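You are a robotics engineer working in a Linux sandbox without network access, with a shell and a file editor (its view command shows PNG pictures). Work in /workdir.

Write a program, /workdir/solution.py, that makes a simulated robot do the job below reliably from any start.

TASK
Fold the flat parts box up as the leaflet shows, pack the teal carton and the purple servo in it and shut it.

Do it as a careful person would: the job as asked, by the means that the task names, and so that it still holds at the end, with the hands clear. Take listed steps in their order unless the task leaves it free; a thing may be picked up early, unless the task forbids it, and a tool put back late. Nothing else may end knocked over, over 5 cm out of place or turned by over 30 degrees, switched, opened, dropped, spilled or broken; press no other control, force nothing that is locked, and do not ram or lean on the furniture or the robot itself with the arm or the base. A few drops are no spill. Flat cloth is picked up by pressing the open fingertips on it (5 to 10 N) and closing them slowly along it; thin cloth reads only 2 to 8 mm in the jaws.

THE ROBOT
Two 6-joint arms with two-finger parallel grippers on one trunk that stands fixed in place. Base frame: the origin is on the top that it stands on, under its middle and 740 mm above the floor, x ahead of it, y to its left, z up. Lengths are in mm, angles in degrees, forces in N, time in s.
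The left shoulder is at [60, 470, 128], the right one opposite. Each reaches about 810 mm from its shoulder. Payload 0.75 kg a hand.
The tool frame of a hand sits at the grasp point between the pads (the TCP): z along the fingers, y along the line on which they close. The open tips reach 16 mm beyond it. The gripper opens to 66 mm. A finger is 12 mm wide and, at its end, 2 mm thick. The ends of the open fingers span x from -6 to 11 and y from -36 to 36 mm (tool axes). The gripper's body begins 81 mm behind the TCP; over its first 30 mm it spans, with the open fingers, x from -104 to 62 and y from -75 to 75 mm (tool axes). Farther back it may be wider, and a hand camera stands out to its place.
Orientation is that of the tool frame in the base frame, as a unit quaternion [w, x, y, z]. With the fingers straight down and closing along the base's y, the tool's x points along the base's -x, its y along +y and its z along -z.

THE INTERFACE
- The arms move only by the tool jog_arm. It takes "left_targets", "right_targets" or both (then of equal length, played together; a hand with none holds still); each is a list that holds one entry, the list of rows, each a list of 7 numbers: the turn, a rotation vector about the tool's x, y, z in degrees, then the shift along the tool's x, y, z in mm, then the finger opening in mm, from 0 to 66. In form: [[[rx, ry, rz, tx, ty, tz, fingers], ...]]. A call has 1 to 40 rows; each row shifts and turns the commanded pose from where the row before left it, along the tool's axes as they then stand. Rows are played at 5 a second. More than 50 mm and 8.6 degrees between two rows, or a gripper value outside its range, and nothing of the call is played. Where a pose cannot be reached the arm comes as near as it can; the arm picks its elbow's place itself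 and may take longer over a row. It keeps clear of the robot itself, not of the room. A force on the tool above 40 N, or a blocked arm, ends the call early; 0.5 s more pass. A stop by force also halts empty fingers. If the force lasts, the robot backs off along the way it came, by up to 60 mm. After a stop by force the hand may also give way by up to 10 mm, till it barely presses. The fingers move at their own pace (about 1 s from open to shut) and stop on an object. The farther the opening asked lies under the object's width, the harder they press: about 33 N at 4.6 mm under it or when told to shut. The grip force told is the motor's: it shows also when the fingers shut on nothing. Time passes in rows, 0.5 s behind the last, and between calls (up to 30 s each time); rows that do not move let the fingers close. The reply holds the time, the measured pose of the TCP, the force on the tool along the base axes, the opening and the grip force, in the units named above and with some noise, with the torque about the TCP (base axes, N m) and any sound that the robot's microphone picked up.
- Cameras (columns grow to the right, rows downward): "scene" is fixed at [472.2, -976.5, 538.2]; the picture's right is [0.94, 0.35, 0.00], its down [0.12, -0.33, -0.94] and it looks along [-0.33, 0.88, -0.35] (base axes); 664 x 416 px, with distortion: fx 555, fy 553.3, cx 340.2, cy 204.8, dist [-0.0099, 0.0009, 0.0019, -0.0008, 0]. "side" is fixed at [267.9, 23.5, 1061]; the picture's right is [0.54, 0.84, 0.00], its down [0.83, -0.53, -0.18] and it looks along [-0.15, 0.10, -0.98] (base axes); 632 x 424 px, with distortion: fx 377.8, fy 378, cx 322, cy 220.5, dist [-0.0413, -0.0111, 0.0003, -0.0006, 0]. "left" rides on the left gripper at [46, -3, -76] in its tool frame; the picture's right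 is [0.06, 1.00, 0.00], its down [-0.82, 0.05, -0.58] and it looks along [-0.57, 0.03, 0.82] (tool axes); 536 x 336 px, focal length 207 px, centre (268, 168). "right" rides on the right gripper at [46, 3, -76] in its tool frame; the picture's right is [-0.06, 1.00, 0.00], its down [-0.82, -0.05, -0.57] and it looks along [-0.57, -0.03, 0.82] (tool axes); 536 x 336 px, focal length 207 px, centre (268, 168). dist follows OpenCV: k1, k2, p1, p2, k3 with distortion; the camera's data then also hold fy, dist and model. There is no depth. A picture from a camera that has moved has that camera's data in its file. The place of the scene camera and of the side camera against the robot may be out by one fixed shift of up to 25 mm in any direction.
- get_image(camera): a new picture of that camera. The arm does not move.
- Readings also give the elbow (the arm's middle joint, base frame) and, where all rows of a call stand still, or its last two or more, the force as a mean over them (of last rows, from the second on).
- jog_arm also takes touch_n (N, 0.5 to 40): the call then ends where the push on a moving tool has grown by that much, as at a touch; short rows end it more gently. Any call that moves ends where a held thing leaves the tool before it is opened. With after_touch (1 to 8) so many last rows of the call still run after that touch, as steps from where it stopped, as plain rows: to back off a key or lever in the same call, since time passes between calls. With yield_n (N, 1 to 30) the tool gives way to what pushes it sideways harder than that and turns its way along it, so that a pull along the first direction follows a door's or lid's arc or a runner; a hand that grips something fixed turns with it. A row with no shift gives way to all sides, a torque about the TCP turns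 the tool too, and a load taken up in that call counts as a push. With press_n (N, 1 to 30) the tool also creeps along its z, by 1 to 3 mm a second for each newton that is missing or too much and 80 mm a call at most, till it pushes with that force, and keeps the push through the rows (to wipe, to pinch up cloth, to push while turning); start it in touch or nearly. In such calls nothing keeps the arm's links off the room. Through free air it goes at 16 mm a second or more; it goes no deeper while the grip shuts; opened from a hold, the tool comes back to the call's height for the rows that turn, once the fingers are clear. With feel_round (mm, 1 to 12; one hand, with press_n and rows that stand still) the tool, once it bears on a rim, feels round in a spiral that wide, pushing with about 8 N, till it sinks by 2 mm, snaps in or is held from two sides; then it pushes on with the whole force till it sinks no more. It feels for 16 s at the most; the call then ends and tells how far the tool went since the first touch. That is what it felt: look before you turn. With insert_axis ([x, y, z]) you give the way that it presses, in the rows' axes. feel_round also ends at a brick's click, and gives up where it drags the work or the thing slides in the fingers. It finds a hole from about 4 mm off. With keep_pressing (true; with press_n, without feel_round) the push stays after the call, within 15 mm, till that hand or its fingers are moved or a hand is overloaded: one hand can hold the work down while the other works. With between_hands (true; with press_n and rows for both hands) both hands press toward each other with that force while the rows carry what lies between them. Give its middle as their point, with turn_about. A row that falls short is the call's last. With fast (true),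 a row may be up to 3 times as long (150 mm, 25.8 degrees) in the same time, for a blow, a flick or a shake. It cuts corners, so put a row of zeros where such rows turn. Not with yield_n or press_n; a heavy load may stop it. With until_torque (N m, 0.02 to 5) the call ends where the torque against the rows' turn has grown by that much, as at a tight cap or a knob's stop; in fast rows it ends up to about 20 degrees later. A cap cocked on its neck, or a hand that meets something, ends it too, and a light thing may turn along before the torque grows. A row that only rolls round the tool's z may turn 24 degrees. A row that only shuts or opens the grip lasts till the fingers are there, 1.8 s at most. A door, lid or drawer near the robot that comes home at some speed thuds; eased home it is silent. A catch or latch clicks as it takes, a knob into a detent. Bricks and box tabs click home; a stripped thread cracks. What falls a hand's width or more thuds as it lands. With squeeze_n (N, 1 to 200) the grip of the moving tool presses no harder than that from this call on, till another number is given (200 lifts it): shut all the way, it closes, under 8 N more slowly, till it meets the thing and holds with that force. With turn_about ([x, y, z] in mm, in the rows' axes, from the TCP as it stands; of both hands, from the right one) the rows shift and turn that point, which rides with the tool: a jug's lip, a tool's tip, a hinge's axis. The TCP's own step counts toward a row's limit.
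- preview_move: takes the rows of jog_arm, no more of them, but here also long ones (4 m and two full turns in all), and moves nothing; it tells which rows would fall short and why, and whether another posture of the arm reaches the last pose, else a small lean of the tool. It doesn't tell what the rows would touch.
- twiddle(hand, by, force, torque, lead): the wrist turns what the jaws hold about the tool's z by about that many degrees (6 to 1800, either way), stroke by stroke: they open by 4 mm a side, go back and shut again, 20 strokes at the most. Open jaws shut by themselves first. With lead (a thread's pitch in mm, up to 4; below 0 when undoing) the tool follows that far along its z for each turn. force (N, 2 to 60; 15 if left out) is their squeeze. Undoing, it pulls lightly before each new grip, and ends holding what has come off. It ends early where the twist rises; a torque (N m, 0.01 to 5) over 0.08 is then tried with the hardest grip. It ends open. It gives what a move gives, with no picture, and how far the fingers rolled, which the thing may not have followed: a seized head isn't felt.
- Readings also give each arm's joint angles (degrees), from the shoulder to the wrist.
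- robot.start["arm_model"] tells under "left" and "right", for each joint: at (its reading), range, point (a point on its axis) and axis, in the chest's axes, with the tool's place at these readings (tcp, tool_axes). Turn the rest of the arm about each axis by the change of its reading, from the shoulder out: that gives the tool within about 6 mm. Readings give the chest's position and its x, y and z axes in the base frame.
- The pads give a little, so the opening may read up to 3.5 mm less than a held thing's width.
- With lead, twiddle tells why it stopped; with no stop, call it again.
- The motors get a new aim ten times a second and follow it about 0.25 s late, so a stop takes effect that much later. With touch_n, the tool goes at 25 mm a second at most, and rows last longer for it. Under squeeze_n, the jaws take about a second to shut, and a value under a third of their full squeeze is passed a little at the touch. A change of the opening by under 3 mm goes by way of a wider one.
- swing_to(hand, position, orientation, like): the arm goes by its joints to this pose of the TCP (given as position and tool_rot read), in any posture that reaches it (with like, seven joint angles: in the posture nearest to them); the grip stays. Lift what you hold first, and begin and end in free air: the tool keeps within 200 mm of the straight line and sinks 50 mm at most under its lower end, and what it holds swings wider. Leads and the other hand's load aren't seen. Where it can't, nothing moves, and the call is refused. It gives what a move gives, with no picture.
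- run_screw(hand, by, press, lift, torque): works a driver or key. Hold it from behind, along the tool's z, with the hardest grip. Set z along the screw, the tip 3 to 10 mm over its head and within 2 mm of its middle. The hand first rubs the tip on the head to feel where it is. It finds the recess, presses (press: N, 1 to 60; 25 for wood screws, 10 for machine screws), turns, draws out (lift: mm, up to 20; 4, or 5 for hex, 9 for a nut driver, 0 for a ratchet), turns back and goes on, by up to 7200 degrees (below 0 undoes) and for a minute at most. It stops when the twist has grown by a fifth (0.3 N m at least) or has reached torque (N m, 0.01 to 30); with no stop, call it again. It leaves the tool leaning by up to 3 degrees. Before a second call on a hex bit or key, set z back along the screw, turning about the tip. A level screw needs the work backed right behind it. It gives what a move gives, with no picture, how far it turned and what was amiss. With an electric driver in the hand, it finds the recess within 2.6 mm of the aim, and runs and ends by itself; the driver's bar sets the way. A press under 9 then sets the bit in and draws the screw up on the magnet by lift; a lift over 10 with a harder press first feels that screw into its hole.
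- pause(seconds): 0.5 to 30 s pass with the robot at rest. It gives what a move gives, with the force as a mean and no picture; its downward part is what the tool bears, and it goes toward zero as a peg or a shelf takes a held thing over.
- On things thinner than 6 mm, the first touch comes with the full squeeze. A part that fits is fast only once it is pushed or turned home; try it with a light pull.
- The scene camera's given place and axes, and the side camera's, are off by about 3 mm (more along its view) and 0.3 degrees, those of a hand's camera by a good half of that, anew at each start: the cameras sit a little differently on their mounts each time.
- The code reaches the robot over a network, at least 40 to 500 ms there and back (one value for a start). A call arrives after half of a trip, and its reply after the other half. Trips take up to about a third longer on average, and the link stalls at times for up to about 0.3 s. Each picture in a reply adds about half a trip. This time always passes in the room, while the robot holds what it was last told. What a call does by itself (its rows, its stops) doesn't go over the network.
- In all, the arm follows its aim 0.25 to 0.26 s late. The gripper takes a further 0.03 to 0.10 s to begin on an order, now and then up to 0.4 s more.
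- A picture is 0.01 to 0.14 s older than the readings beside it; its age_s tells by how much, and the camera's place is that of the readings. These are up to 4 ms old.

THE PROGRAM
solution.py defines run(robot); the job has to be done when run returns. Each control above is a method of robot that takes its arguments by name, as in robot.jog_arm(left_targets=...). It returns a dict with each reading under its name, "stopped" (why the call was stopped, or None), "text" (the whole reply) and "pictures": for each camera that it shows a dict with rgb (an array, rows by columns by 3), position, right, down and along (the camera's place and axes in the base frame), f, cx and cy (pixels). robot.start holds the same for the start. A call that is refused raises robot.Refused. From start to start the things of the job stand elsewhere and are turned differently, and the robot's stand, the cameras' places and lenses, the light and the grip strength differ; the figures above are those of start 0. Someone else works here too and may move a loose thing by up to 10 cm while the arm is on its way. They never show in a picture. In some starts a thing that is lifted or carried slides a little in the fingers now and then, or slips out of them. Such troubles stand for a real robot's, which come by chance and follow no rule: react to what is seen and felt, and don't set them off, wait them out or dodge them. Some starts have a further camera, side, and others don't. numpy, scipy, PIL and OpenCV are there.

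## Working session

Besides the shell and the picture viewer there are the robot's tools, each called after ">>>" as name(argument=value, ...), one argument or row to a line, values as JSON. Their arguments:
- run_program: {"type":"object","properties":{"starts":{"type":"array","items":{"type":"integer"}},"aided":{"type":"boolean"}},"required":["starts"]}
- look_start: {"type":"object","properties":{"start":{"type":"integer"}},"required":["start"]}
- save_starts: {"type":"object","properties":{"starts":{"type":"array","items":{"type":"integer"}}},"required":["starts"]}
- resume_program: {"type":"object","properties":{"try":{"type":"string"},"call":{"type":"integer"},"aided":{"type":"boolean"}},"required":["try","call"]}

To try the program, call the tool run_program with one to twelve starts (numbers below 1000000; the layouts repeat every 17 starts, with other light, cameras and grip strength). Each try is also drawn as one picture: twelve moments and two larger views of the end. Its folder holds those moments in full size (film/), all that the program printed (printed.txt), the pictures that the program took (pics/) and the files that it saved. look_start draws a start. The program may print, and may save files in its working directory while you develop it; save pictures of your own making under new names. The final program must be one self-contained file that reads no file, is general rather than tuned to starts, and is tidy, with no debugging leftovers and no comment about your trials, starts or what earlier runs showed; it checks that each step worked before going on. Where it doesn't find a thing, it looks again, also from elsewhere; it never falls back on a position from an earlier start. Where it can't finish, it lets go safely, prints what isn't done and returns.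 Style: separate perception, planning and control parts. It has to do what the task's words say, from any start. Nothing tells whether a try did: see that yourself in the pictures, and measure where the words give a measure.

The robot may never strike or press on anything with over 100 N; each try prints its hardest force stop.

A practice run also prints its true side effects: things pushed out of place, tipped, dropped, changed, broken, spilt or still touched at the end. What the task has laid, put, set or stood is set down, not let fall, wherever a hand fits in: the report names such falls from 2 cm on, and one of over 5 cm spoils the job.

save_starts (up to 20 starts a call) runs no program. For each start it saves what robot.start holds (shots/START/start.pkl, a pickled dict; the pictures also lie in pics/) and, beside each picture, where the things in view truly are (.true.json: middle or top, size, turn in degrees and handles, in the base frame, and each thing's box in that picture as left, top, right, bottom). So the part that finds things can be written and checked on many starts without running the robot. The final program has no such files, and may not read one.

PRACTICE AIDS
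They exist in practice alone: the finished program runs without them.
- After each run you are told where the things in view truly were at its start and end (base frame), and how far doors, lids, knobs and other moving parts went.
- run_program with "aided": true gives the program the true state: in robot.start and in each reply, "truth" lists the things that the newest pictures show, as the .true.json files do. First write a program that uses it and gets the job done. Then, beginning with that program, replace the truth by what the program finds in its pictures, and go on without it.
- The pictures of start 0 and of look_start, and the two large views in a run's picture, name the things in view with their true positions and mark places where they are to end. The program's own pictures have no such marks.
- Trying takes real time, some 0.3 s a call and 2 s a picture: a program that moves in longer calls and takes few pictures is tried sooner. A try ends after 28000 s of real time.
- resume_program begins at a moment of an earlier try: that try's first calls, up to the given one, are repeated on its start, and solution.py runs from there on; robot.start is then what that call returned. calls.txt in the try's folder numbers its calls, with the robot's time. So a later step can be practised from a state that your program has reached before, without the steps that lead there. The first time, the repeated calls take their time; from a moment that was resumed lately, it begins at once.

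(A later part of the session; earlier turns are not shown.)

```bash
cd /workdir; cat src/r_fold.py
```

```text
HOLD = vec(4, -68, 0)  # where the far hand holds the floor down


class Folding(Bench):
    """Sides, ears and front wall: the steps that make a tray of the blank. Creases spring
    back, so each is bent well past its place."""

    def hold_front(self):
        """Bring the blank to the work place and hold its floor down with the far hand."""
        arms, station = self.arms, self.station(145, 188)
        if self.far in arms.pressing:
            arms.lift(self.near)
            if self.is_off_its_spot():
                self.release_front()
        if self.far not in arms.pressing:
            self.slide_box(station, HOLD)
            self.park(self.near)
            self.hold(self.far, *HOLD[:2], self.axes(self.far, 0, -28), opening=46, newtons=7)
        self.square(station)
        self.drag(self.far, station, tolerance=18)
        arms.keep_pressing(self.far, 25, 0)

    def release_front(self):
        """Lift the far hand, righting it on the way so that its wrist stays bent."""
        self.arms.lift(self.far, 40)
        self.tracker.loosen_box(10, 2)
        self.arms.move(self.far, [self.at((0, -95, 85), self.axes(self.far, 0, -18), 46),
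                                  self.view(self.far, 0, -170, 115, -14)(), STILL], step=25, free=True)

    def is_off_its_spot(self):
        return norm((self.tip(self.far) - HOLD)[:2]) > 20

    def hold_has_slipped(self):
        station = self.station(145, 188)
        return (self.far not in self.arms.pressing or self.is_off_its_spot() or abs(self.askew(station)) > 9
                or norm((station.origin - self.tracker.box().origin)[:2]) > 40)

    def pick_up_edge(self, beside, inward):
        """Give a flat panel a first bend: a fingertip on the table bears against its edge
        and rises slowly, so that the pad takes it along. Tells how high it got."""
        hand, arms, bearing = self.near, self.arms, 18
        inward = self.tracker.box().axes @ inward
        arms.settle(hand, beside)
        arms.press(hand, 4, [STILL] * 8)
        table, away = arms.tool(hand).origin[2], arms.shifted(hand, Z * 30 - inward * 2)
        arms.move(hand, [arms.shifted(hand, Z * 2), arms.shifted(hand, inward * (bearing + 14) + Z * 2), STILL], step=4)
        reached, lag = 0.0, bearing
        for _ in range(24):
            push = np.clip(0.7 + 0.4 * (bearing - lag), 0.7, 2.5)
            arms.move(hand, [arms.shifted(hand, inward * push + Z * 3)], step=2)
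            lag = (arms.goal(hand).origin - arms.tool(hand).origin) @ inward
            if lag < bearing / 4:
                break
            reached = arms.tool(hand).origin[2] - table
            if reached > 27:
                arms.wait(1)
                break
        arms.move(hand, [away, STILL], step=15, free=True)
        self.tracker.loosen_box(7, 2)
        return reached

    def swing(self, s, peak):
        """Push a side on round its crease. The pad sticks to the card, so each short step
        sets out from where the fingertip really is."""
        hand, arms = self.near, self.arms

        def polar():
            x, _, z = self.tip(hand, s * X) - (s * SIDE_X, 0, BOARD / 2)
            return np.hypot(x, z), heading((s * x, z)) % 360

        def onward(angle):
            return self.tracker.box().axes @ (Z * cos(angle) - s * X * sin(angle))

        for _ in range(10):
            (radius, angle), push = polar(), norm(arms.force(hand))
            if angle > peak - 2 or push > 35:
                break
            step = min(radius * np.radians(peak - angle), np.interp(push, (18, 32), (8, 3)))
            lead = np.clip((arms.goal(hand).origin - arms.tool(hand).origin) @ onward(angle), 0, 22)
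            goal = arms.tool(hand).origin + arms.eased(hand, onward(angle + 5)) * (lead + step)
            if not arms.move(hand, [Pose(Frame(arms.goal(hand).axes, goal))], step=5):
                break
        log('   swung', ii(polar()), ii(arms.force(hand)))

    def fold_side(self, s, attempt):
        hand, arms, tracker, name = self.near, self.arms, self.tracker, ("side", s)
        waiting = self.view(hand, s * 110, 50)

        def finger(x, z, lean=7, opening=OPEN, lean_y=0):
            return self.at((s * x, -30, z), self.axes(hand, s * lean, lean_y), opening, s * X)

        def on_side(angle, lean, opening):
            x, z = SIDE_X + 46 * cos(angle) + 1.5 * sin(angle), 1.5 + 46 * sin(angle)
            return finger(x, z, lean, opening, np.interp(angle, (70, 120), (0, 16)))

        def come_beside():
            if self.hold_has_slipped():
                self.hold_front()
            arms.travel(hand, waiting(), height=100)
            self.hover(hand, lambda: finger(SIDE_EDGE + 6, 30), height=100)

        if tracker.angle(name) > 35:
            self.hover(hand, lambda: finger(SIDE_EDGE - 14, 90, 12), height=100)
            arms.settle(hand, finger(SIDE_EDGE - 14, 34, 20), tolerance=4)
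        else:
            come_beside()
            for _ in range(5):
                if tracker.angle(name) >= 6.5:
                    break
                if self.hold_has_slipped():
                    come_beside()
                reached = self.pick_up_edge(finger(SIDE_EDGE + 6, 7), -s * X)
                tracker.expect(name, max(0.0, 0.9 * reached - 15), 1.5)
                self.look(hand)
            arms.move(hand, [finger(SIDE_EDGE + 6, 1), finger(137, 3, 12), finger(130, 16, 16),
                             finger(123, 32, 20), finger(113, 44, 20)], step=4, turn_step=2)
            tracker.loosen_box(4, 1)
            tracker.doubt(name, -2, 100, 55)
            if self.measure(hand, name) < 20:
                arms.lift(hand, 100)
                return False
        arms.follow(hand, [on_side(78, 20, 56), on_side(98, 22, 42), on_side(122, 26, 26)], most=(8, 8, 12))
        self.swing(s, min(162, 150 + 5 * attempt))
        self.dev(hand)
        arms.wait(12)
        arms.move(hand, [on_side(135, 24, 26), on_side(110, 24, 26), on_side(88, 20, 26),
                         finger(101, 75, 15, 26), finger(104, 100, 10, OPEN), STILL], step=15)
        tracker.loosen_box(3, 1)
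        tracker.doubt(name, -2, 110, 90)
        for t in (-1, 1):
            tracker.expect(("ear", s, t), -25, 12)
        angle = self.measure(hand, name, [self.view(hand, s * 130, 50), self.view(hand, s * 20, 50)])
        for t in (-1, 1):
            tracker.doubt(("ear", s, t), -55, 5, np.interp(angle, (78, 88, 96), (0, -15, -45)))
        arms.travel(hand, waiting(), height=100)
        self.look(hand)
        return angle > 83 - attempt

    def fold_sides(self):
        self.insist(self.near, "the blank is not at the work place", lambda _: self.hold_front() or True)
        for s in (-1, 1):
            self.insist(self.near, "a side does not stand", self.fold_side, s, attempts=5)

    def fold_ear(self, s, t, attempt):
        """One fingertip swings the ear round. It works low, so that the side stays up."""
        hand, arms, tracker = self.near if t > 0 else self.far, self.arms, self.tracker
        name, peak = ("ear", s, t), (152 if t > 0 else 158) + 5 * min(attempt, 2)

        def finger(angle, z=None):
            gap = 1.5 + 6 * abs(sin(angle)) + 4 * max(0, -cos(angle))
            x = 96 - 46 * sin(angle) + gap * cos(angle)
            y = EAR_Y + 46 * cos(angle) + gap * sin(angle)
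            z = z or np.interp(angle, (-20, 0, 30, 60, 90, 120, 150), (16, 18, 22, 25, 25, 22, 18))
            lean_x = np.interp(angle, (-50, 20, 45, 90, 150), (12 if t > 0 else 0, 10, 10, 0, -8))
            lean_y = np.interp(angle, (0, 40, 90, 130), (-4, 5, 5, 0)) if t > 0 else -22
            roll = s * t * np.interp(angle, (60, 120), (0, 25))
            return self.at((s * x, t * y, z), self.axes(hand, s * lean_x, lean_y, roll),
                           np.interp(angle, (10, 50), (OPEN, 36)), s * X)

        self.hover(hand, lambda: Pose(finger(tracker.angle(name) - 20, 85).frame, OPEN), height=90)
        start = tracker.angle(name) - 20
        arms.move(hand, [finger(start, 80), finger(start, None if t > 0 else 24), STILL], step=20)
        if t < 0:
            arms.settle(hand, finger(start), tolerance=4)
        if not arms.is_near(hand, finger(start).frame, 18):
            raise Snag("the finger does not get behind the ear")
        arms.move(hand, [finger(a) for a in np.arange(start, peak, 10)] + [finger(peak)] + [STILL] * 10, step=10)
        self.dev(hand)
        arms.move(hand, [finger(a) for a in (130, 110, 90, 70)]
                  + [finger(70, 70), Pose(finger(70, 100).frame, OPEN), STILL], step=20)
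        tracker.loosen_box(3, 1)
        tracker.expect(("side", s), tracker.angle(("side", s)) - 2, 4)
        tracker.doubt(name, -2, 120, 80)
        lean = min(0, 22 * t)
        return self.measure(hand, name, [self.view(hand, s * 40, t * 98, 100, lean),
                                         self.view(hand, s * 90, t * 60, 100, lean)]) > 76 - 3 * attempt

    def fold_back_ears(self):
        self.drag(self.far, self.station(160, 175))
        for s in (-1, 1):
            self.insist(self.near, "a back ear is not turned in", self.fold_ear, s, 1, attempts=4)

    def fold_front_ears(self):
        hand = self.near
        self.park(hand)
        self.release_front()
        self.hold(hand, 0, 50, self.across(hand), opening=40, newtons=14)
        for s in (int(self.lane), -int(self.lane)):
            self.insist(self.far, "a front ear is not turned in", self.fold_front_ear, s, attempts=4)

    def fold_front_ear(self, s, attempt):
        """The station lies far enough from the mast for the far hand to get behind the ear."""
        outward = -2 * self.lane * self.askew(self.station(0, 0))
        self.drag(self.near, self.station(np.clip(162 - outward + 5 * attempt, 150, 185), 208 + 4 * attempt))
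        return self.fold_ear(s, -1, attempt)

    def raise_front_wall(self, attempt):
        """Curl the inner wall's edge up by friction, get a fingertip under it and push."""
        hand, arms, tracker = self.far, self.arms, self.tracker

        def finger(y, z, lean=7):
            return self.at((0, y, z), self.across(hand, -lean), OPEN, -Y)

        def under_wall(front, curl):
            _, y, z = self.on_panel("inner", (0, 19 - INNER_EDGE, 0), front=front, top=curl / 2, inner=curl / 2)
            return finger(y, z, 24)

        self.drag(self.near, self.station(162, 200), tolerance=20)
        self.hover(hand, lambda: finger(-170, 90), height=100)
        for _ in range(4):
            self.hover(hand, lambda: finger(-INNER_EDGE - 7, 40), height=60)
            inward = tracker.box().axes @ Y
            if tracker.angle("front") > 10:
                break
            arms.settle(hand, finger(-INNER_EDGE - 7, 7))
            arms.press(hand, 4, [STILL] * 7)
            arms.press(hand, 2, [arms.shifted(hand, inward * 14), STILL], step=4)
            start = arms.tool(hand).origin
            arms.press(hand, 3, [arms.shifted(hand, Z * 52), STILL], direction=inward, step=2)
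            self.dev(hand)
            followed = (arms.tool(hand).origin - start) @ inward
            arms.move(hand, [finger(-INNER_EDGE - 12, 30), STILL], step=15, free=True)
            tracker.loosen_box(3, 1)
            tracker.doubt("top", 0, 40, 10)
            self.look(hand)
            log('   followed', round(followed))
            if followed < 36:
                break
        arms.settle(hand, finger(-INNER_EDGE - 8, 7, 20), tolerance=4)
        arms.press(hand, 3, [STILL] * 6 + [arms.shifted(hand, inward * 18)], step=4)
        arms.move(hand, [finger(12 - INNER_EDGE, 10, 24), under_wall(0, 35), under_wall(3, 52), under_wall(10, 64)],
                  step=4, turn_step=2)
        arms.move(hand, [under_wall(a, 66) for a in (20, 30, 40, 50, 60, 70, 79)] + [STILL] * 8, step=6)
        self.dev(hand)
        arms.move(hand, [under_wall(70, 50), finger(-150, 100, 20), finger(-160, 130, 20), STILL], step=20)
        tracker.loosen_box(4, 1)
        tracker.expect("top", 8, 5)
        tracker.doubt("front", -2, 95, 45)
        return self.measure(hand, "front", [self.view(hand, 0, -150, 140, -10)]) > 30

    def fold_front(self):
        self.insist(self.far, "the front wall does not rise", self.raise_front_wall, attempts=4)

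    def set_side(self, s, attempt):
        """Creases stick: a side that was pushed out stays up again once it is pushed back."""
        hand, arms = self.far, self.arms

        def finger(x, z, opening=50):
            return self.at((s * x, -35, z), self.axes(hand, s * 8, -20), opening, s * X)

        self.hover(hand, lambda: finger(120, 95, OPEN), height=95)
        arms.move(hand, [finger(120, 80), finger(120, 44)], step=20)
        arms.settle(hand, finger(118, 42), tolerance=4)
        arms.move(hand, [finger(81, 46), STILL, STILL, finger(116, 42), finger(120, 95, OPEN)], step=8)
        self.tracker.expect(("side", s), 89, 3)
        return True

    def advance(self):
        self.arms.travel(self.far, self.at((0, -215, 130), self.across(self.far, -20), OPEN))
        self.drag(self.near, self.station(160, 125))
        for s in (-1, 1):
            self.insist(self.far, "a side does not stand", self.set_side, s)

    def roll_inner_wall(self, attempt):
        """The inner finger rolls the wall over close to its top; the outer one comes down
        behind the front wall, and the two pinch the tabs home."""
        hand, arms, tracker = self.far, self.arms, self.tracker

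        def finger(y, z, lean, opening=56):
            return self.at((0, y, z), self.across(hand, -lean), opening, Y)

        def by_edge(back, up, opening):
            _, y, z = self.on_panel("inner", (0, -INNER_EDGE - 4, 0))
            return finger(y - back, z + up, 30, opening)

        def behind_wall(angle):
            return finger(-WALL_Y - 92 * cos(angle), 92 * sin(angle), 30, 16 if angle < 65 else 50)

        self.hover(hand, lambda: by_edge(10, 30, OPEN), height=135)
        if tracker.angle("top") < 45:
            arms.settle(hand, by_edge(18, 10, 16), tolerance=4)
            arms.follow(hand, [by_edge(16, -12, 16), by_edge(8, -26, 16)]
                        + [behind_wall(a) for a in np.linspace(min(tracker.angle("front") + 8, 70), 75, 3)])
        else:
            arms.settle(hand, finger(-92, 100, 25), tolerance=4)
        arms.follow(hand, [finger(-85, 88, 25), finger(-76, 84, 23), finger(-68, 78, 22),
                           finger(-61, 70, 20), finger(-57, 62, 18)])
        self.dev(hand)
        for y in (-54, -49, -45):
            for _ in range(3):
                if self.tip(hand, Y)[2] > 48:
                    arms.follow(hand, [finger(y, self.tip(hand, Y)[2] - 14, 14, 58)], most=(8, 8, 32))
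            self.dev(hand)
            if self.tip(hand, Y)[2] < 54:
                break
            arms.relax(hand)
            arms.follow(hand, [finger(y, 76, 14, 58), finger(y + 5, 74, 14, 58)])
        else:
            tracker.doubt("front", 30, 100, 70)
            tracker.doubt("top", 0, 95, 50)
            raise Snag("the inner wall does not go down")
        arms.follow(hand, [finger(-53, 38, 10, 48)])
        arms.follow(hand, [finger(-54, 28, 6, 36), finger(-60, 22, 3, 26)], most=(12, 12, 15))
        self.dev(hand)
        arms.relax(hand)
        arms.follow(hand, [finger(-68, 22, 2, 16), finger(-75, 22, 2, 9)._replace(opening=0)], most=(6, 6, 4))
        for _ in range(4):
            if arms.opening(hand) < 11:
                break
            arms.move(hand, [arms.shifted(hand, Z * 7), STILL, STILL], step=3)
        self.dev(hand)
        arms.move(hand, [arms.shifted(hand, -Z * 22), STILL, STILL], step=4)
        arms.relax(hand)
        arms.move(hand, [Pose(None, 40), STILL, STILL], step=3)
        arms.lift(hand, 120, OPEN)
        tracker.expect("front", 90, 1)
        tracker.expect("top", 90, 1)
        tracker.covered = [("ear", s, -1) for s in (-1, 1)]
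        tracker.loosen_box(6, 2)
        return self.seat_tabs()

    def seat_tabs(self):
        """Press on the wall's top until both tabs have clicked into the floor."""
        hand, arms = self.far, self.arms
        for x in (0, 22, -22):
            if arms.clicks >= 2:
                break
            self.hover(hand, self.view(hand, x, -75, 110, -8), height=110)
            arms.settle(hand, self.view(hand, x, -75, 70, -8)(), tolerance=4)
            for newtons in (6, 14, 20):
                if arms.clicks < 2:
                    arms.press(hand, newtons, [STILL] * 8, arms.downward(hand))
            self.dev(hand)
            arms.lift(hand, 130)
        if arms.clicks < 2:
            self.tracker.doubt("front", 30, 100, 85)
            self.tracker.doubt("top", 0, 95, 80)
        return arms.clicks >= 2

    def tuck_inner_wall(self):
        self.arms.clicks = 0
        self.insist(self.far, "the tabs of the inner wall are not home", self.roll_inner_wall)
```

```bash
cd /workdir; cat src/q_pack.py src/s_lid.py
```

```text
class Packing(Bench):
    """Finding the things, and moving the two items with the far hand."""

    def survey(self):
        """Find the blank; the half of the table that it lies on gives each hand its part."""
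        tracker = self.tracker
        for view in ((130, 250, 195), (90, 300, 230), (190, 200, 230)):
            for hand in sorted(HANDS, key=lambda each: abs(self.arms.tool(each).origin[1])):
                self.arms.travel(hand, self.overview(hand, *view))
            shots, fits = {hand: self.arms.shot(hand) for hand in HANDS}, {}
            for hand, side in zip(HANDS, (1, -1)):
                yaws = 90 - side * 90 + np.arange(-56, 57, 4)
                fits[hand] = tracker.fit_anywhere(shots[hand], vec(110, side * 190, 0), 161, yaws)
            self.near, self.far = sorted(HANDS, key=lambda each: -fits[each].score)
            log('  survey', [(h, ii(f.state[[0, 1, 5]]), ii(f[:2])) for h, f in fits.items()])
            if fits[self.near].score > 25:
                break
        else:
            raise Unfinished("the flat box is not to be seen")
        self.lane = 1.0 if self.near == "left" else -1.0
        tracker.adopt(shots[self.near], fits[self.near])
        for item in (CARTON, SERVO):
            if not any(self.spot(shots[hand], item) for hand in (self.far, self.near)):
                self.seek(item)

    def spot(self, shot, item, level=0.0):
        """Note where a picture shows the item; tells whether it does."""
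        found = find_item(shot, self.tracker.camera(shot), item, vec(100, -self.lane * 130, 0), 300, level)
        log('  spot', item.name, found and (ii([*found.place[:2], found.yaw]), round(found.quality, 2)), true_item(shot, item))
        if found:
            self.sightings[item.name] = found
        return bool(found)

    def seek(self, item):
        """Look for the item from several places."""
        for view in ((130, 250, 170), (60, 270, 170), (170, 150, 170), (110, 330, 170), (200, 60, 170)):
            self.arms.travel(self.far, self.overview(self.far, *view), height=150)
            if self.spot(self.arms.shot(self.far), item):
                return
        raise Unfinished(f"the {item.name} is not to be seen")

    def grips(self, item):
        """Ways to take the item, as turns from its own yaw, the roomiest first."""
        def awkwardness(way):
            tool = self.grip(item, way, 3).frame
            corners = tool([(-104, 0, -96), (62, 0, -96), (0, 75, -96), (0, -75, -96)])
            room = np.linalg.norm(corners[:, :2], axis=1).min()
            rolled = abs(self.arms.roll(self.far, tool))
            return rolled / 4 + 3 * max(0, rolled - 150) + 3 * max(0, 70 - room) + (60 if way % 180 else 0)

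        return sorted(range(0, 360, 180 if item is CARTON else 90), key=awkwardness)

    def grip(self, item, way, height):
        """The open hand over the item; close to the mast it leans away from that."""
        place, yaw, _ = self.sightings[item.name]
        level = turn((yaw + way) * Z)
        lean = unit(place * [1, 1, 0]) @ level * np.interp(norm(place[:2]), (110, 180), (16, 0))
        axes = level @ turn([-np.clip(lean[1], -5, 5), lean[0], 0]) @ np.column_stack([X, -Y, -Z])
        return self.at(place + Z * height, axes, OPEN, frame=BASE)

    def line_up(self, item, attempt):
        """Bring the open fingers right over the item, looking again at each step."""
        hand, arms, height, last = self.far, self.arms, 80, None
        for _ in range(7):
            ways = self.grips(item)
            way = ways[attempt // 2 % len(ways)]
            if last is not None and height < 50:
                way = min(ways, key=lambda each: abs(wrap(self.sightings[item.name].yaw + each - last)))
            aimed, last = self.grip(item, way, height), self.sightings[item.name].yaw + way
            if height > 50:
                arms.travel(hand, aimed, height=115)
            else:
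                arms.settle(hand, aimed)
            if not self.spot(arms.shot(hand), item):
                self.seek(item)
                height = 80
                continue
            way = min(ways, key=lambda each: abs(wrap(self.sightings[item.name].yaw + each - last)))
            miss = arms.tool(hand).relative(self.grip(item, way, height).frame)
            off, turned = norm(miss.origin[:2]), norm(rotation_vector(miss.axes))
            if height < 50 and abs(miss.origin[1]) < 4 and off < 8 and turned < 7:
                return way
            height = 34 if off < 40 and turned < 40 else 80
        raise Snag(f"the hand does not line up with the {item.name}")

    def pick_up(self, item, attempt):
        """Take the item; gives the tool's place in the item's frame."""
        hand, arms = self.far, self.arms
        way = self.line_up(item, attempt)
        arms.move(hand, [self.grip(item, way, 10)], step=10)
        arms.press(hand, 3, [STILL] * 8)
        table = arms.tool(hand)(Z * TIP)[2]
        log('  touch', round(table))
        if table > 14:
            raise Snag(f"a finger came down on the {item.name}")
        arms.move(hand, [arms.shifted(hand, Z * 3), Pose(None, 0), STILL])
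        if not self.has_hold():
            raise Snag(f"the fingers missed the {item.name}")
        self.carried = item
        place, yaw, _ = self.sightings[item.name]
        lying = Frame(turn((yaw + way) * Z), place)
        held = lying.relative(arms.tool(hand))
        return Frame(held.axes, held.origin - vec(0, held(Z * TIP)[1], held(Z * TIP)[2] - 3))

    def has_hold(self):
        return 12 < self.arms.opening(self.far) < 60

    def carry(self, poses):
        self.arms.move(self.far, poses + [STILL], step=22, turn_step=7)
        if not self.has_hold():
            name, self.carried = self.carried.name, None
            raise Snag(f"the {name} slipped out of the fingers")

    def carry_to(self, held, place, height):
        """Take what is held to this height over a place, rising on the way."""
        hand, arms = self.far, self.arms
        here, there = arms.goal(hand), Frame(place.axes, place.origin + Z * height).carry(held)
        rolled = arms.roll(hand, there) - arms.roll(hand, here)
        halfway = (here.origin + there.origin) / 2 * [1, 1, 0] + Z * there.origin[2]
        up = there.origin[2] - here.origin[2] if self.is_by_tray(here.origin) else min(height, 36)
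        self.carry([arms.shifted(hand, Z * up), Pose(Frame(turn(rolled / 2 * Z) @ here.axes, halfway)), Pose(there)])

    def is_by_tray(self, point):
        return self.tracker.angle("front") > 45 and self.tracker.box().inside(point)[1] > -230

    def is_in_the_way(self, item):
        return -self.lane * self.sightings[item.name].place[1] < 140

    def free_place(self, item):
        """A bare spot between the mast and the far arm, away from the other item."""
        own = self.sightings[item.name].place
        other = self.sightings[(SERVO if item is CARTON else CARTON).name].place
        places = [vec(x, -self.lane * y, 0) for x in range(15, 91, 15) for y in range(175, 296, 15)]
        return min(places, key=lambda place: norm(place - own) + 0.7 * abs(place[0] - 75)
                   + 10 * max(0, 110 - norm(place - other)))

    def put_aside(self, item, attempt):
        hand, arms = self.far, self.arms
        arms.travel(hand, self.grip(item, self.grips(item)[attempt // 2 % 2], 80), height=115)
        if not self.spot(arms.shot(hand), item):
            self.seek(item)
        if self.is_in_the_way(item):
            held = self.pick_up(item, attempt)
            place = Frame(self.station(0, 0).axes @ turn(-90 * Z), self.free_place(item))
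            self.carry_to(held, place, 36)
            self.carry([Pose(Frame(place.axes, place.origin + Z * 9).carry(held))])
            self.set_down()
            if not self.spot(arms.shot(hand), item):
                self.seek(item)
        return not self.is_in_the_way(item)

    def clear_work_place(self):
        for item in sorted((CARTON, SERVO), key=lambda each: -abs(self.sightings[each.name].place[1])):
            if -self.lane * self.sightings[item.name].place[1] < 175:
                self.insist(self.far, f"the {item.name} could not be put aside", self.put_aside, item, attempts=5)
        self.arms.travel(self.far, self.overview(self.far, 190, 250, 170))

    def is_packed(self, item):
        x, y, _ = self.tracker.box().inside(self.sightings[item.name].place)
        return abs(x) < 80 and abs(y) < 72

    def look_into_tray(self, item):
        shot = self.arms.shot(self.far)
        self.tracker.correct(shot, loose=True)
        return self.spot(shot, item, BOARD) and self.is_packed(item)

    def pack_item(self, item, x, attempt):
        hand, arms = self.far, self.arms
        if attempt:
            arms.travel(hand, self.at((0, -10, 110), self.across(hand), OPEN))
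            if self.look_into_tray(item):
                return True
            self.seek(item)
        held = self.pick_up(item, attempt)

        def place():
            return self.tracker.box().carry(Frame(self.across(hand) @ np.diag([1, -1, -1]), vec(x, -6, BOARD)))

        def over(height):
            return Pose(Frame(place().axes, place().origin + Z * height).carry(held))

        self.carry_to(held, place(), 76)
        for _ in range(3):
            aimed = place().origin
            self.look(hand)
            if norm(place().origin - aimed) < 30:
                break
            self.carry([over(76)])
        arms.settle(hand, over(70), tolerance=4)
        self.carry([over(10)])
        self.set_down()
        return self.look_into_tray(item)

    def pack(self):
        self.let_go(self.far)
        self.look(self.far)
        for item, x in ((CARTON, -32), (SERVO, 47)):
            self.insist(self.far, f"the {item.name} is not packed", self.pack_item, item, self.lane * x, attempts=6)


class Closing(Bench):
    """Back wall, wings, flap and lid."""

    def rock_tray(self, attempt):
        """Rock the tray back by its front wall, so that the table creases the back wall."""
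        hand, arms, tracker, station = self.near, self.arms, self.tracker, self.station(160, 25)

        def grip(z, opening, frame=None):
            return self.at((0, -78, z), self.across(hand), opening, frame=frame)

        def tipped(angle):
            axes = turn(-angle * X)
            return grip(26, 0, station.carry(Frame(axes, WALL_Y * Y - axes @ (WALL_Y * Y))))

        self.hover(hand, lambda: grip(115, OPEN), height=200 if attempt else 115)
        arms.settle(hand, grip(80, 36))
        arms.follow(hand, [grip(27, 36)], step=15)
        arms.move(hand, [Pose(None, 0), STILL])
        self.dev(hand)
        if not 4 < arms.opening(hand) < 16 or self.tip(hand)[2] > 45:
            arms.move(hand, [Pose(None, 36), STILL])
            raise Snag("the fingers missed the front wall")
        arms.follow(hand, [grip(28, 0, station)] * 2, step=15)
        tracker.place_box(*station.origin[:2], heading(station.axes[:, 0]), 6, 3)
        arms.move(hand, [tipped(a) for a in range(7, 85, 7)], step=20)
        self.dev(hand)
        arms.wait(4)
        arms.move(hand, [tipped(a) for a in range(70, 9, -10)], step=25)
        arms.move(hand, [tipped(0), STILL], step=6)
        arms.move(hand, [Pose(None, 36), STILL])
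        arms.lift(hand, 150, OPEN)
        tracker.loosen_box(8, 3)
        tracker.expect("lid", 3, 3)
        tracker.doubt("back", -2, 60, 28)
        self.hover(hand, lambda: self.at((0, 60, 190), self.across(hand), OPEN))
        tracker.expect("back", tracker.angle("back"), 3)
        return tracker.angle("back") > 14

    def tip_tray(self):
        self.arms.travel(self.far, self.overview(self.far, 200, 275, 180))
        self.let_go(self.near)
        self.insist(self.near, "the back wall does not rise", self.rock_tray)

    def hold_floor(self):
        self.hold(self.far, 0, -8, self.across(self.far, -10), opening=40, newtons=22)

    def on_flap(self, hand, back, lid, flap, opening=0, y=316, lean=None):
        """A grip on the flap's free edge. With `lean`, the hand leans so instead of along the flap."""
        flap = flap if lean is None else 90 - lean - back - lid
        return self.riding("flap", (0, y, 1.5), self.across(hand, 90), opening, {"back": back, "lid": lid, "flap": flap})

    def steer_lid(self, attempt):
        """Take the lid by its flap and steer it: first the lid's crease, then the back wall."""
        hand, arms, tracker = self.near, self.arms, self.tracker

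        def reach_for(y):
            slack = max(0.0, 65 - tracker.angle("back") - tracker.angle("lid"))
            return self.riding("flap", (0, y, 1.5), self.across(hand, 90 - slack), OPEN, {"flap": 0})

        self.hover(hand, lambda: reach_for(375), height=280 if attempt else 250)
        arms.settle(hand, reach_for(358), tolerance=5)
        arms.move(hand, [reach_for(316), Pose(None, 0), STILL], step=15)
        self.dev(hand)
        arms.move(hand, [self.on_flap(hand, *folds, 0) for folds in ((22, 45), (16, 75), (10, 98))] + [STILL] * 15, step=12)
        self.dev(hand)
        arms.move(hand, [self.on_flap(hand, *folds, 0, lean=-8) for folds in ((35, 62), (60, 40), (80, 28), (95, 20))]
                  + [STILL] * 20, step=12)
        self.dev(hand)
        arms.wait(6)
        arms.move(hand, [self.on_flap(hand, 70, 32, 0, lean=-8), self.on_flap(hand, 46, 44, 8), Pose(None, OPEN), STILL,
                         self.on_flap(hand, 46, 44, 0, OPEN, 375), STILL], step=15)
        tracker.expect("back", 44, 4)
        tracker.doubt("lid", -20, 75, 50)
        tracker.expect("flap", 0, 3)
        return self.measure(hand, "lid") > 30

    def raise_back_wall(self):
        self.arms.travel(self.near, self.at((0, 270, 260), self.across(self.near, 15), OPEN), height=260)
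        self.hold_floor()
        self.insist(self.near, "the lid does not rise", self.steer_lid, height=300)

    def twist_wing(self, s, attempt):
        hand, arms, name = self.near, self.arms, ("wing", s)
        start = self.tracker.angle(name)

        def grip(y, opening, angle=start, lead=0.0):
            axes = turn(-s * lead * Y) @ np.column_stack([-s * X, -s * Z, -Y])
            return self.riding(name, (s * 129, y, 1.5), axes, opening, {name: angle})

        self.hover(hand, lambda: grip(335, OPEN), height=280)
        arms.settle(hand, grip(300, 50), tolerance=4)
        arms.follow(hand, [grip(249, 50)], step=15)
        arms.move(hand, [Pose(None, 0), STILL])
        self.dev(hand)
        arms.move(hand, [grip(249, 0, a, a / 7) for a in range(16, 155, 15) if a > start], step=12)
        self.dev(hand)
        arms.wait(10 + 10 * attempt)
        arms.move(hand, [grip(249, 0, a) for a in (135, 120, 105, 94)]
                  + [Pose(None, 26), STILL, grip(330, 26, 94), grip(345, OPEN, 94), STILL], step=15)
        self.tracker.doubt(name, 0, 110, 87)
        self.tracker.expect("lid", self.tracker.angle("lid"), 4)
        return self.measure(hand, name) > 82 - 2 * attempt

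    def at_hinge(self, back, lid, gap=0.0, up=0.0):
        """The upper finger on the lid near its hinge, the lower one ready behind the back wall."""
        tip = self.on_panel("lid", (0, LID_Y + 27, 0), back=back, lid=lid) + (0, gap, up)
        return self.at(tip, self.across(self.near, np.interp(lid, (53, 90), (51, 22))), 36, -Y)

    def behind_hinge(self, gap, up):
        return self.at_hinge(self.tracker.angle("back"), self.tracker.angle("lid"), gap, up)

    def fold_wings(self):
        for s in (-1, 1):
            self.insist(self.near, "a wing of the lid is not folded", self.twist_wing, s, height=300)
        self.arms.travel(self.near, self.behind_hinge(70, 130)._replace(opening=OPEN), height=290)

    def facing_lid(self):
        """A pose from which the far hand sees the raised lid from the front."""
        return self.at((0, -150, 130), self.axes(self.far, 0, -55), OPEN)

    def back_up_hinge(self):
        hand, arms = self.near, self.arms
        self.tracker.loosen_folds(2)
        self.hover(self.far, self.facing_lid)
        arms.move(hand, [self.behind_hinge(60, 130), self.behind_hinge(50, 50), self.behind_hinge(25, 2)], step=15)
        arms.follow(hand, [self.behind_hinge(8, 0), self.behind_hinge(0, 0)], most=(6, 6, 8))
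        self.dev(hand)

    def twist_flap(self, attempt):
        hand, arms, tracker = self.far, self.arms, self.tracker
        self.hover(hand, lambda: self.at((0, -40, 230), self.across(hand, -45), OPEN), height=200)
        back, lid, start = (tracker.angle(name) for name in ("back", "lid", "flap"))
        lean = -max(38, back + lid + start - 90)

        def reach_for(y, short):
            pose = self.riding("flap", (0, y, 1.5), self.across(hand, back + lid + start + lean), OPEN, {})
            return Pose(Frame(pose.frame.axes, pose.frame(-short * Z)))

        arms.move(hand, [reach_for(322, 70), STILL], step=20)
        arms.follow(hand, [reach_for(322, 35), reach_for(316, 0)], step=12)
        self.dev(hand)
        arms.move(hand, [self.on_flap(hand, back, lid, 0, lean=lean), STILL], step=5)
        self.dev(hand)
        arms.move(hand, [self.on_flap(hand, back, lid, a) for a in (50, 65, 80, 95, 110) if a > start], step=10)
        self.dev(hand)
        arms.wait(6)
        arms.move(hand, [self.on_flap(hand, back, lid, a) for a in (95, 80, 62)]
                  + [Pose(None, 46), STILL, self.on_flap(hand, back, lid, 62, 46, 375)], step=12)
        tracker.loosen_box(10, 3)
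        tracker.loosen_folds(2)
        tracker.doubt("flap", -5, 100, 58)
        arms.travel(hand, self.facing_lid(), height=200)
        return self.measure(hand, "flap") > 42

    def bend_flap(self):
        self.back_up_hinge()
        self.insist(self.far, "the lid's flap is not folded", self.twist_flap, height=260)

    def front_finger(self, y, z, opening=36):
        return self.at((0, y, z), self.axes(self.far, 0, -55), opening)

    def lower_lid(self):
        """The far hand stops the tray; the near one rights the back wall and tips the lid."""
        hand, arms, tracker = self.near, self.arms, self.tracker
        arms.move(self.far, [self.front_finger(-135, 90)], step=20)
        arms.settle(self.far, self.front_finger(-105, 46), tolerance=4)
        arms.follow(self.far, [self.front_finger(-83, 46)])
        for back in (55, 70, 82, 90):
            arms.follow(hand, [self.at_hinge(back, 53)], most=(6, 8, 8))
        self.dev(hand)
        for lid in (60, 66):
            arms.follow(hand, [self.at_hinge(90, lid)], most=(6, 8, 10))
        self.dev(hand)
        tracker.covered += [("ear", s, 1) for s in (-1, 1)]
        tracker.expect("back", 88, 3)
        tracker.expect("lid", 63, 4)

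    def flap_edge(self):
        return self.on_panel("flap", (0, 341, 0))

    def push_flap_in(self, attempt):
        """Bend the flap on until its edge slips behind the front wall."""
        hand, arms, tracker = self.far, self.arms, self.tracker
        arms.move(hand, [self.front_finger(-125, max(50, self.tip(hand)[2])),
                         self.front_finger(-130, 100, OPEN), STILL], step=10)
        tracker.loosen_box(5, 1.5)
        self.look(hand)
        _, y, z = self.on_panel("flap", (0, FLAP_Y + 30, 0))
        log('flap at', ii((y, z)), 'edge', ii(self.flap_edge()))
        arms.settle(hand, self.front_finger(y - 12, z + 6), tolerance=4)
        for point in ((y + 4, z - 2), (-72, max(z - 4, 86)), (-63, 86), (-64, 74), (-67, 66)):
            arms.follow(hand, [self.front_finger(*point)], step=4)
            self.dev(hand)
        arms.relax(hand)
        arms.move(hand, [self.front_finger(-100, 80), self.front_finger(-130, 100, OPEN), STILL], step=8)
        tracker.expect("lid", 79, 4)
        tracker.doubt("flap", 40, 115, 90)
        self.measure(hand, "flap")
        log('edge', ii(self.flap_edge()))
        return self.flap_edge()[1] > -80

    def tuck_flap(self):
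        self.insist(self.far, "the flap is not tucked in", self.push_flap_in)

    def press_lid(self, attempt):
        hand, arms = self.far, self.arms
        axes = self.axes(hand, 0, -25)
        arms.move(hand, [self.front_finger(-110, 125)], step=20)
        arms.settle(hand, self.at((0, -58, 120), axes, 36), tolerance=4)
        for z in (90, 78, 68, 63 - 2 * attempt):
            arms.follow(hand, [self.at((0, -58, z), axes, 36)], step=5)
            self.dev(hand)
        arms.wait(3)
        arms.lift(hand, 110)
        self.tracker.expect("flap", 90, 3)
        self.tracker.doubt("lid", 55, 97, 89)
        arms.move(hand, [self.front_finger(-130, 100, OPEN), STILL], step=20)
        return self.tracker.angle("back") + self.measure(hand, "lid") > 175

    def shut_lid(self):
        self.insist(self.far, "the lid is not shut", self.press_lid)
        arms = self.arms
        arms.move(self.near, [arms.shifted(self.near, self.tracker.box().axes @ vec(0, 25, 30))], step=5)
        arms.lift(self.near, 170)
        self.dev(self.near)
```

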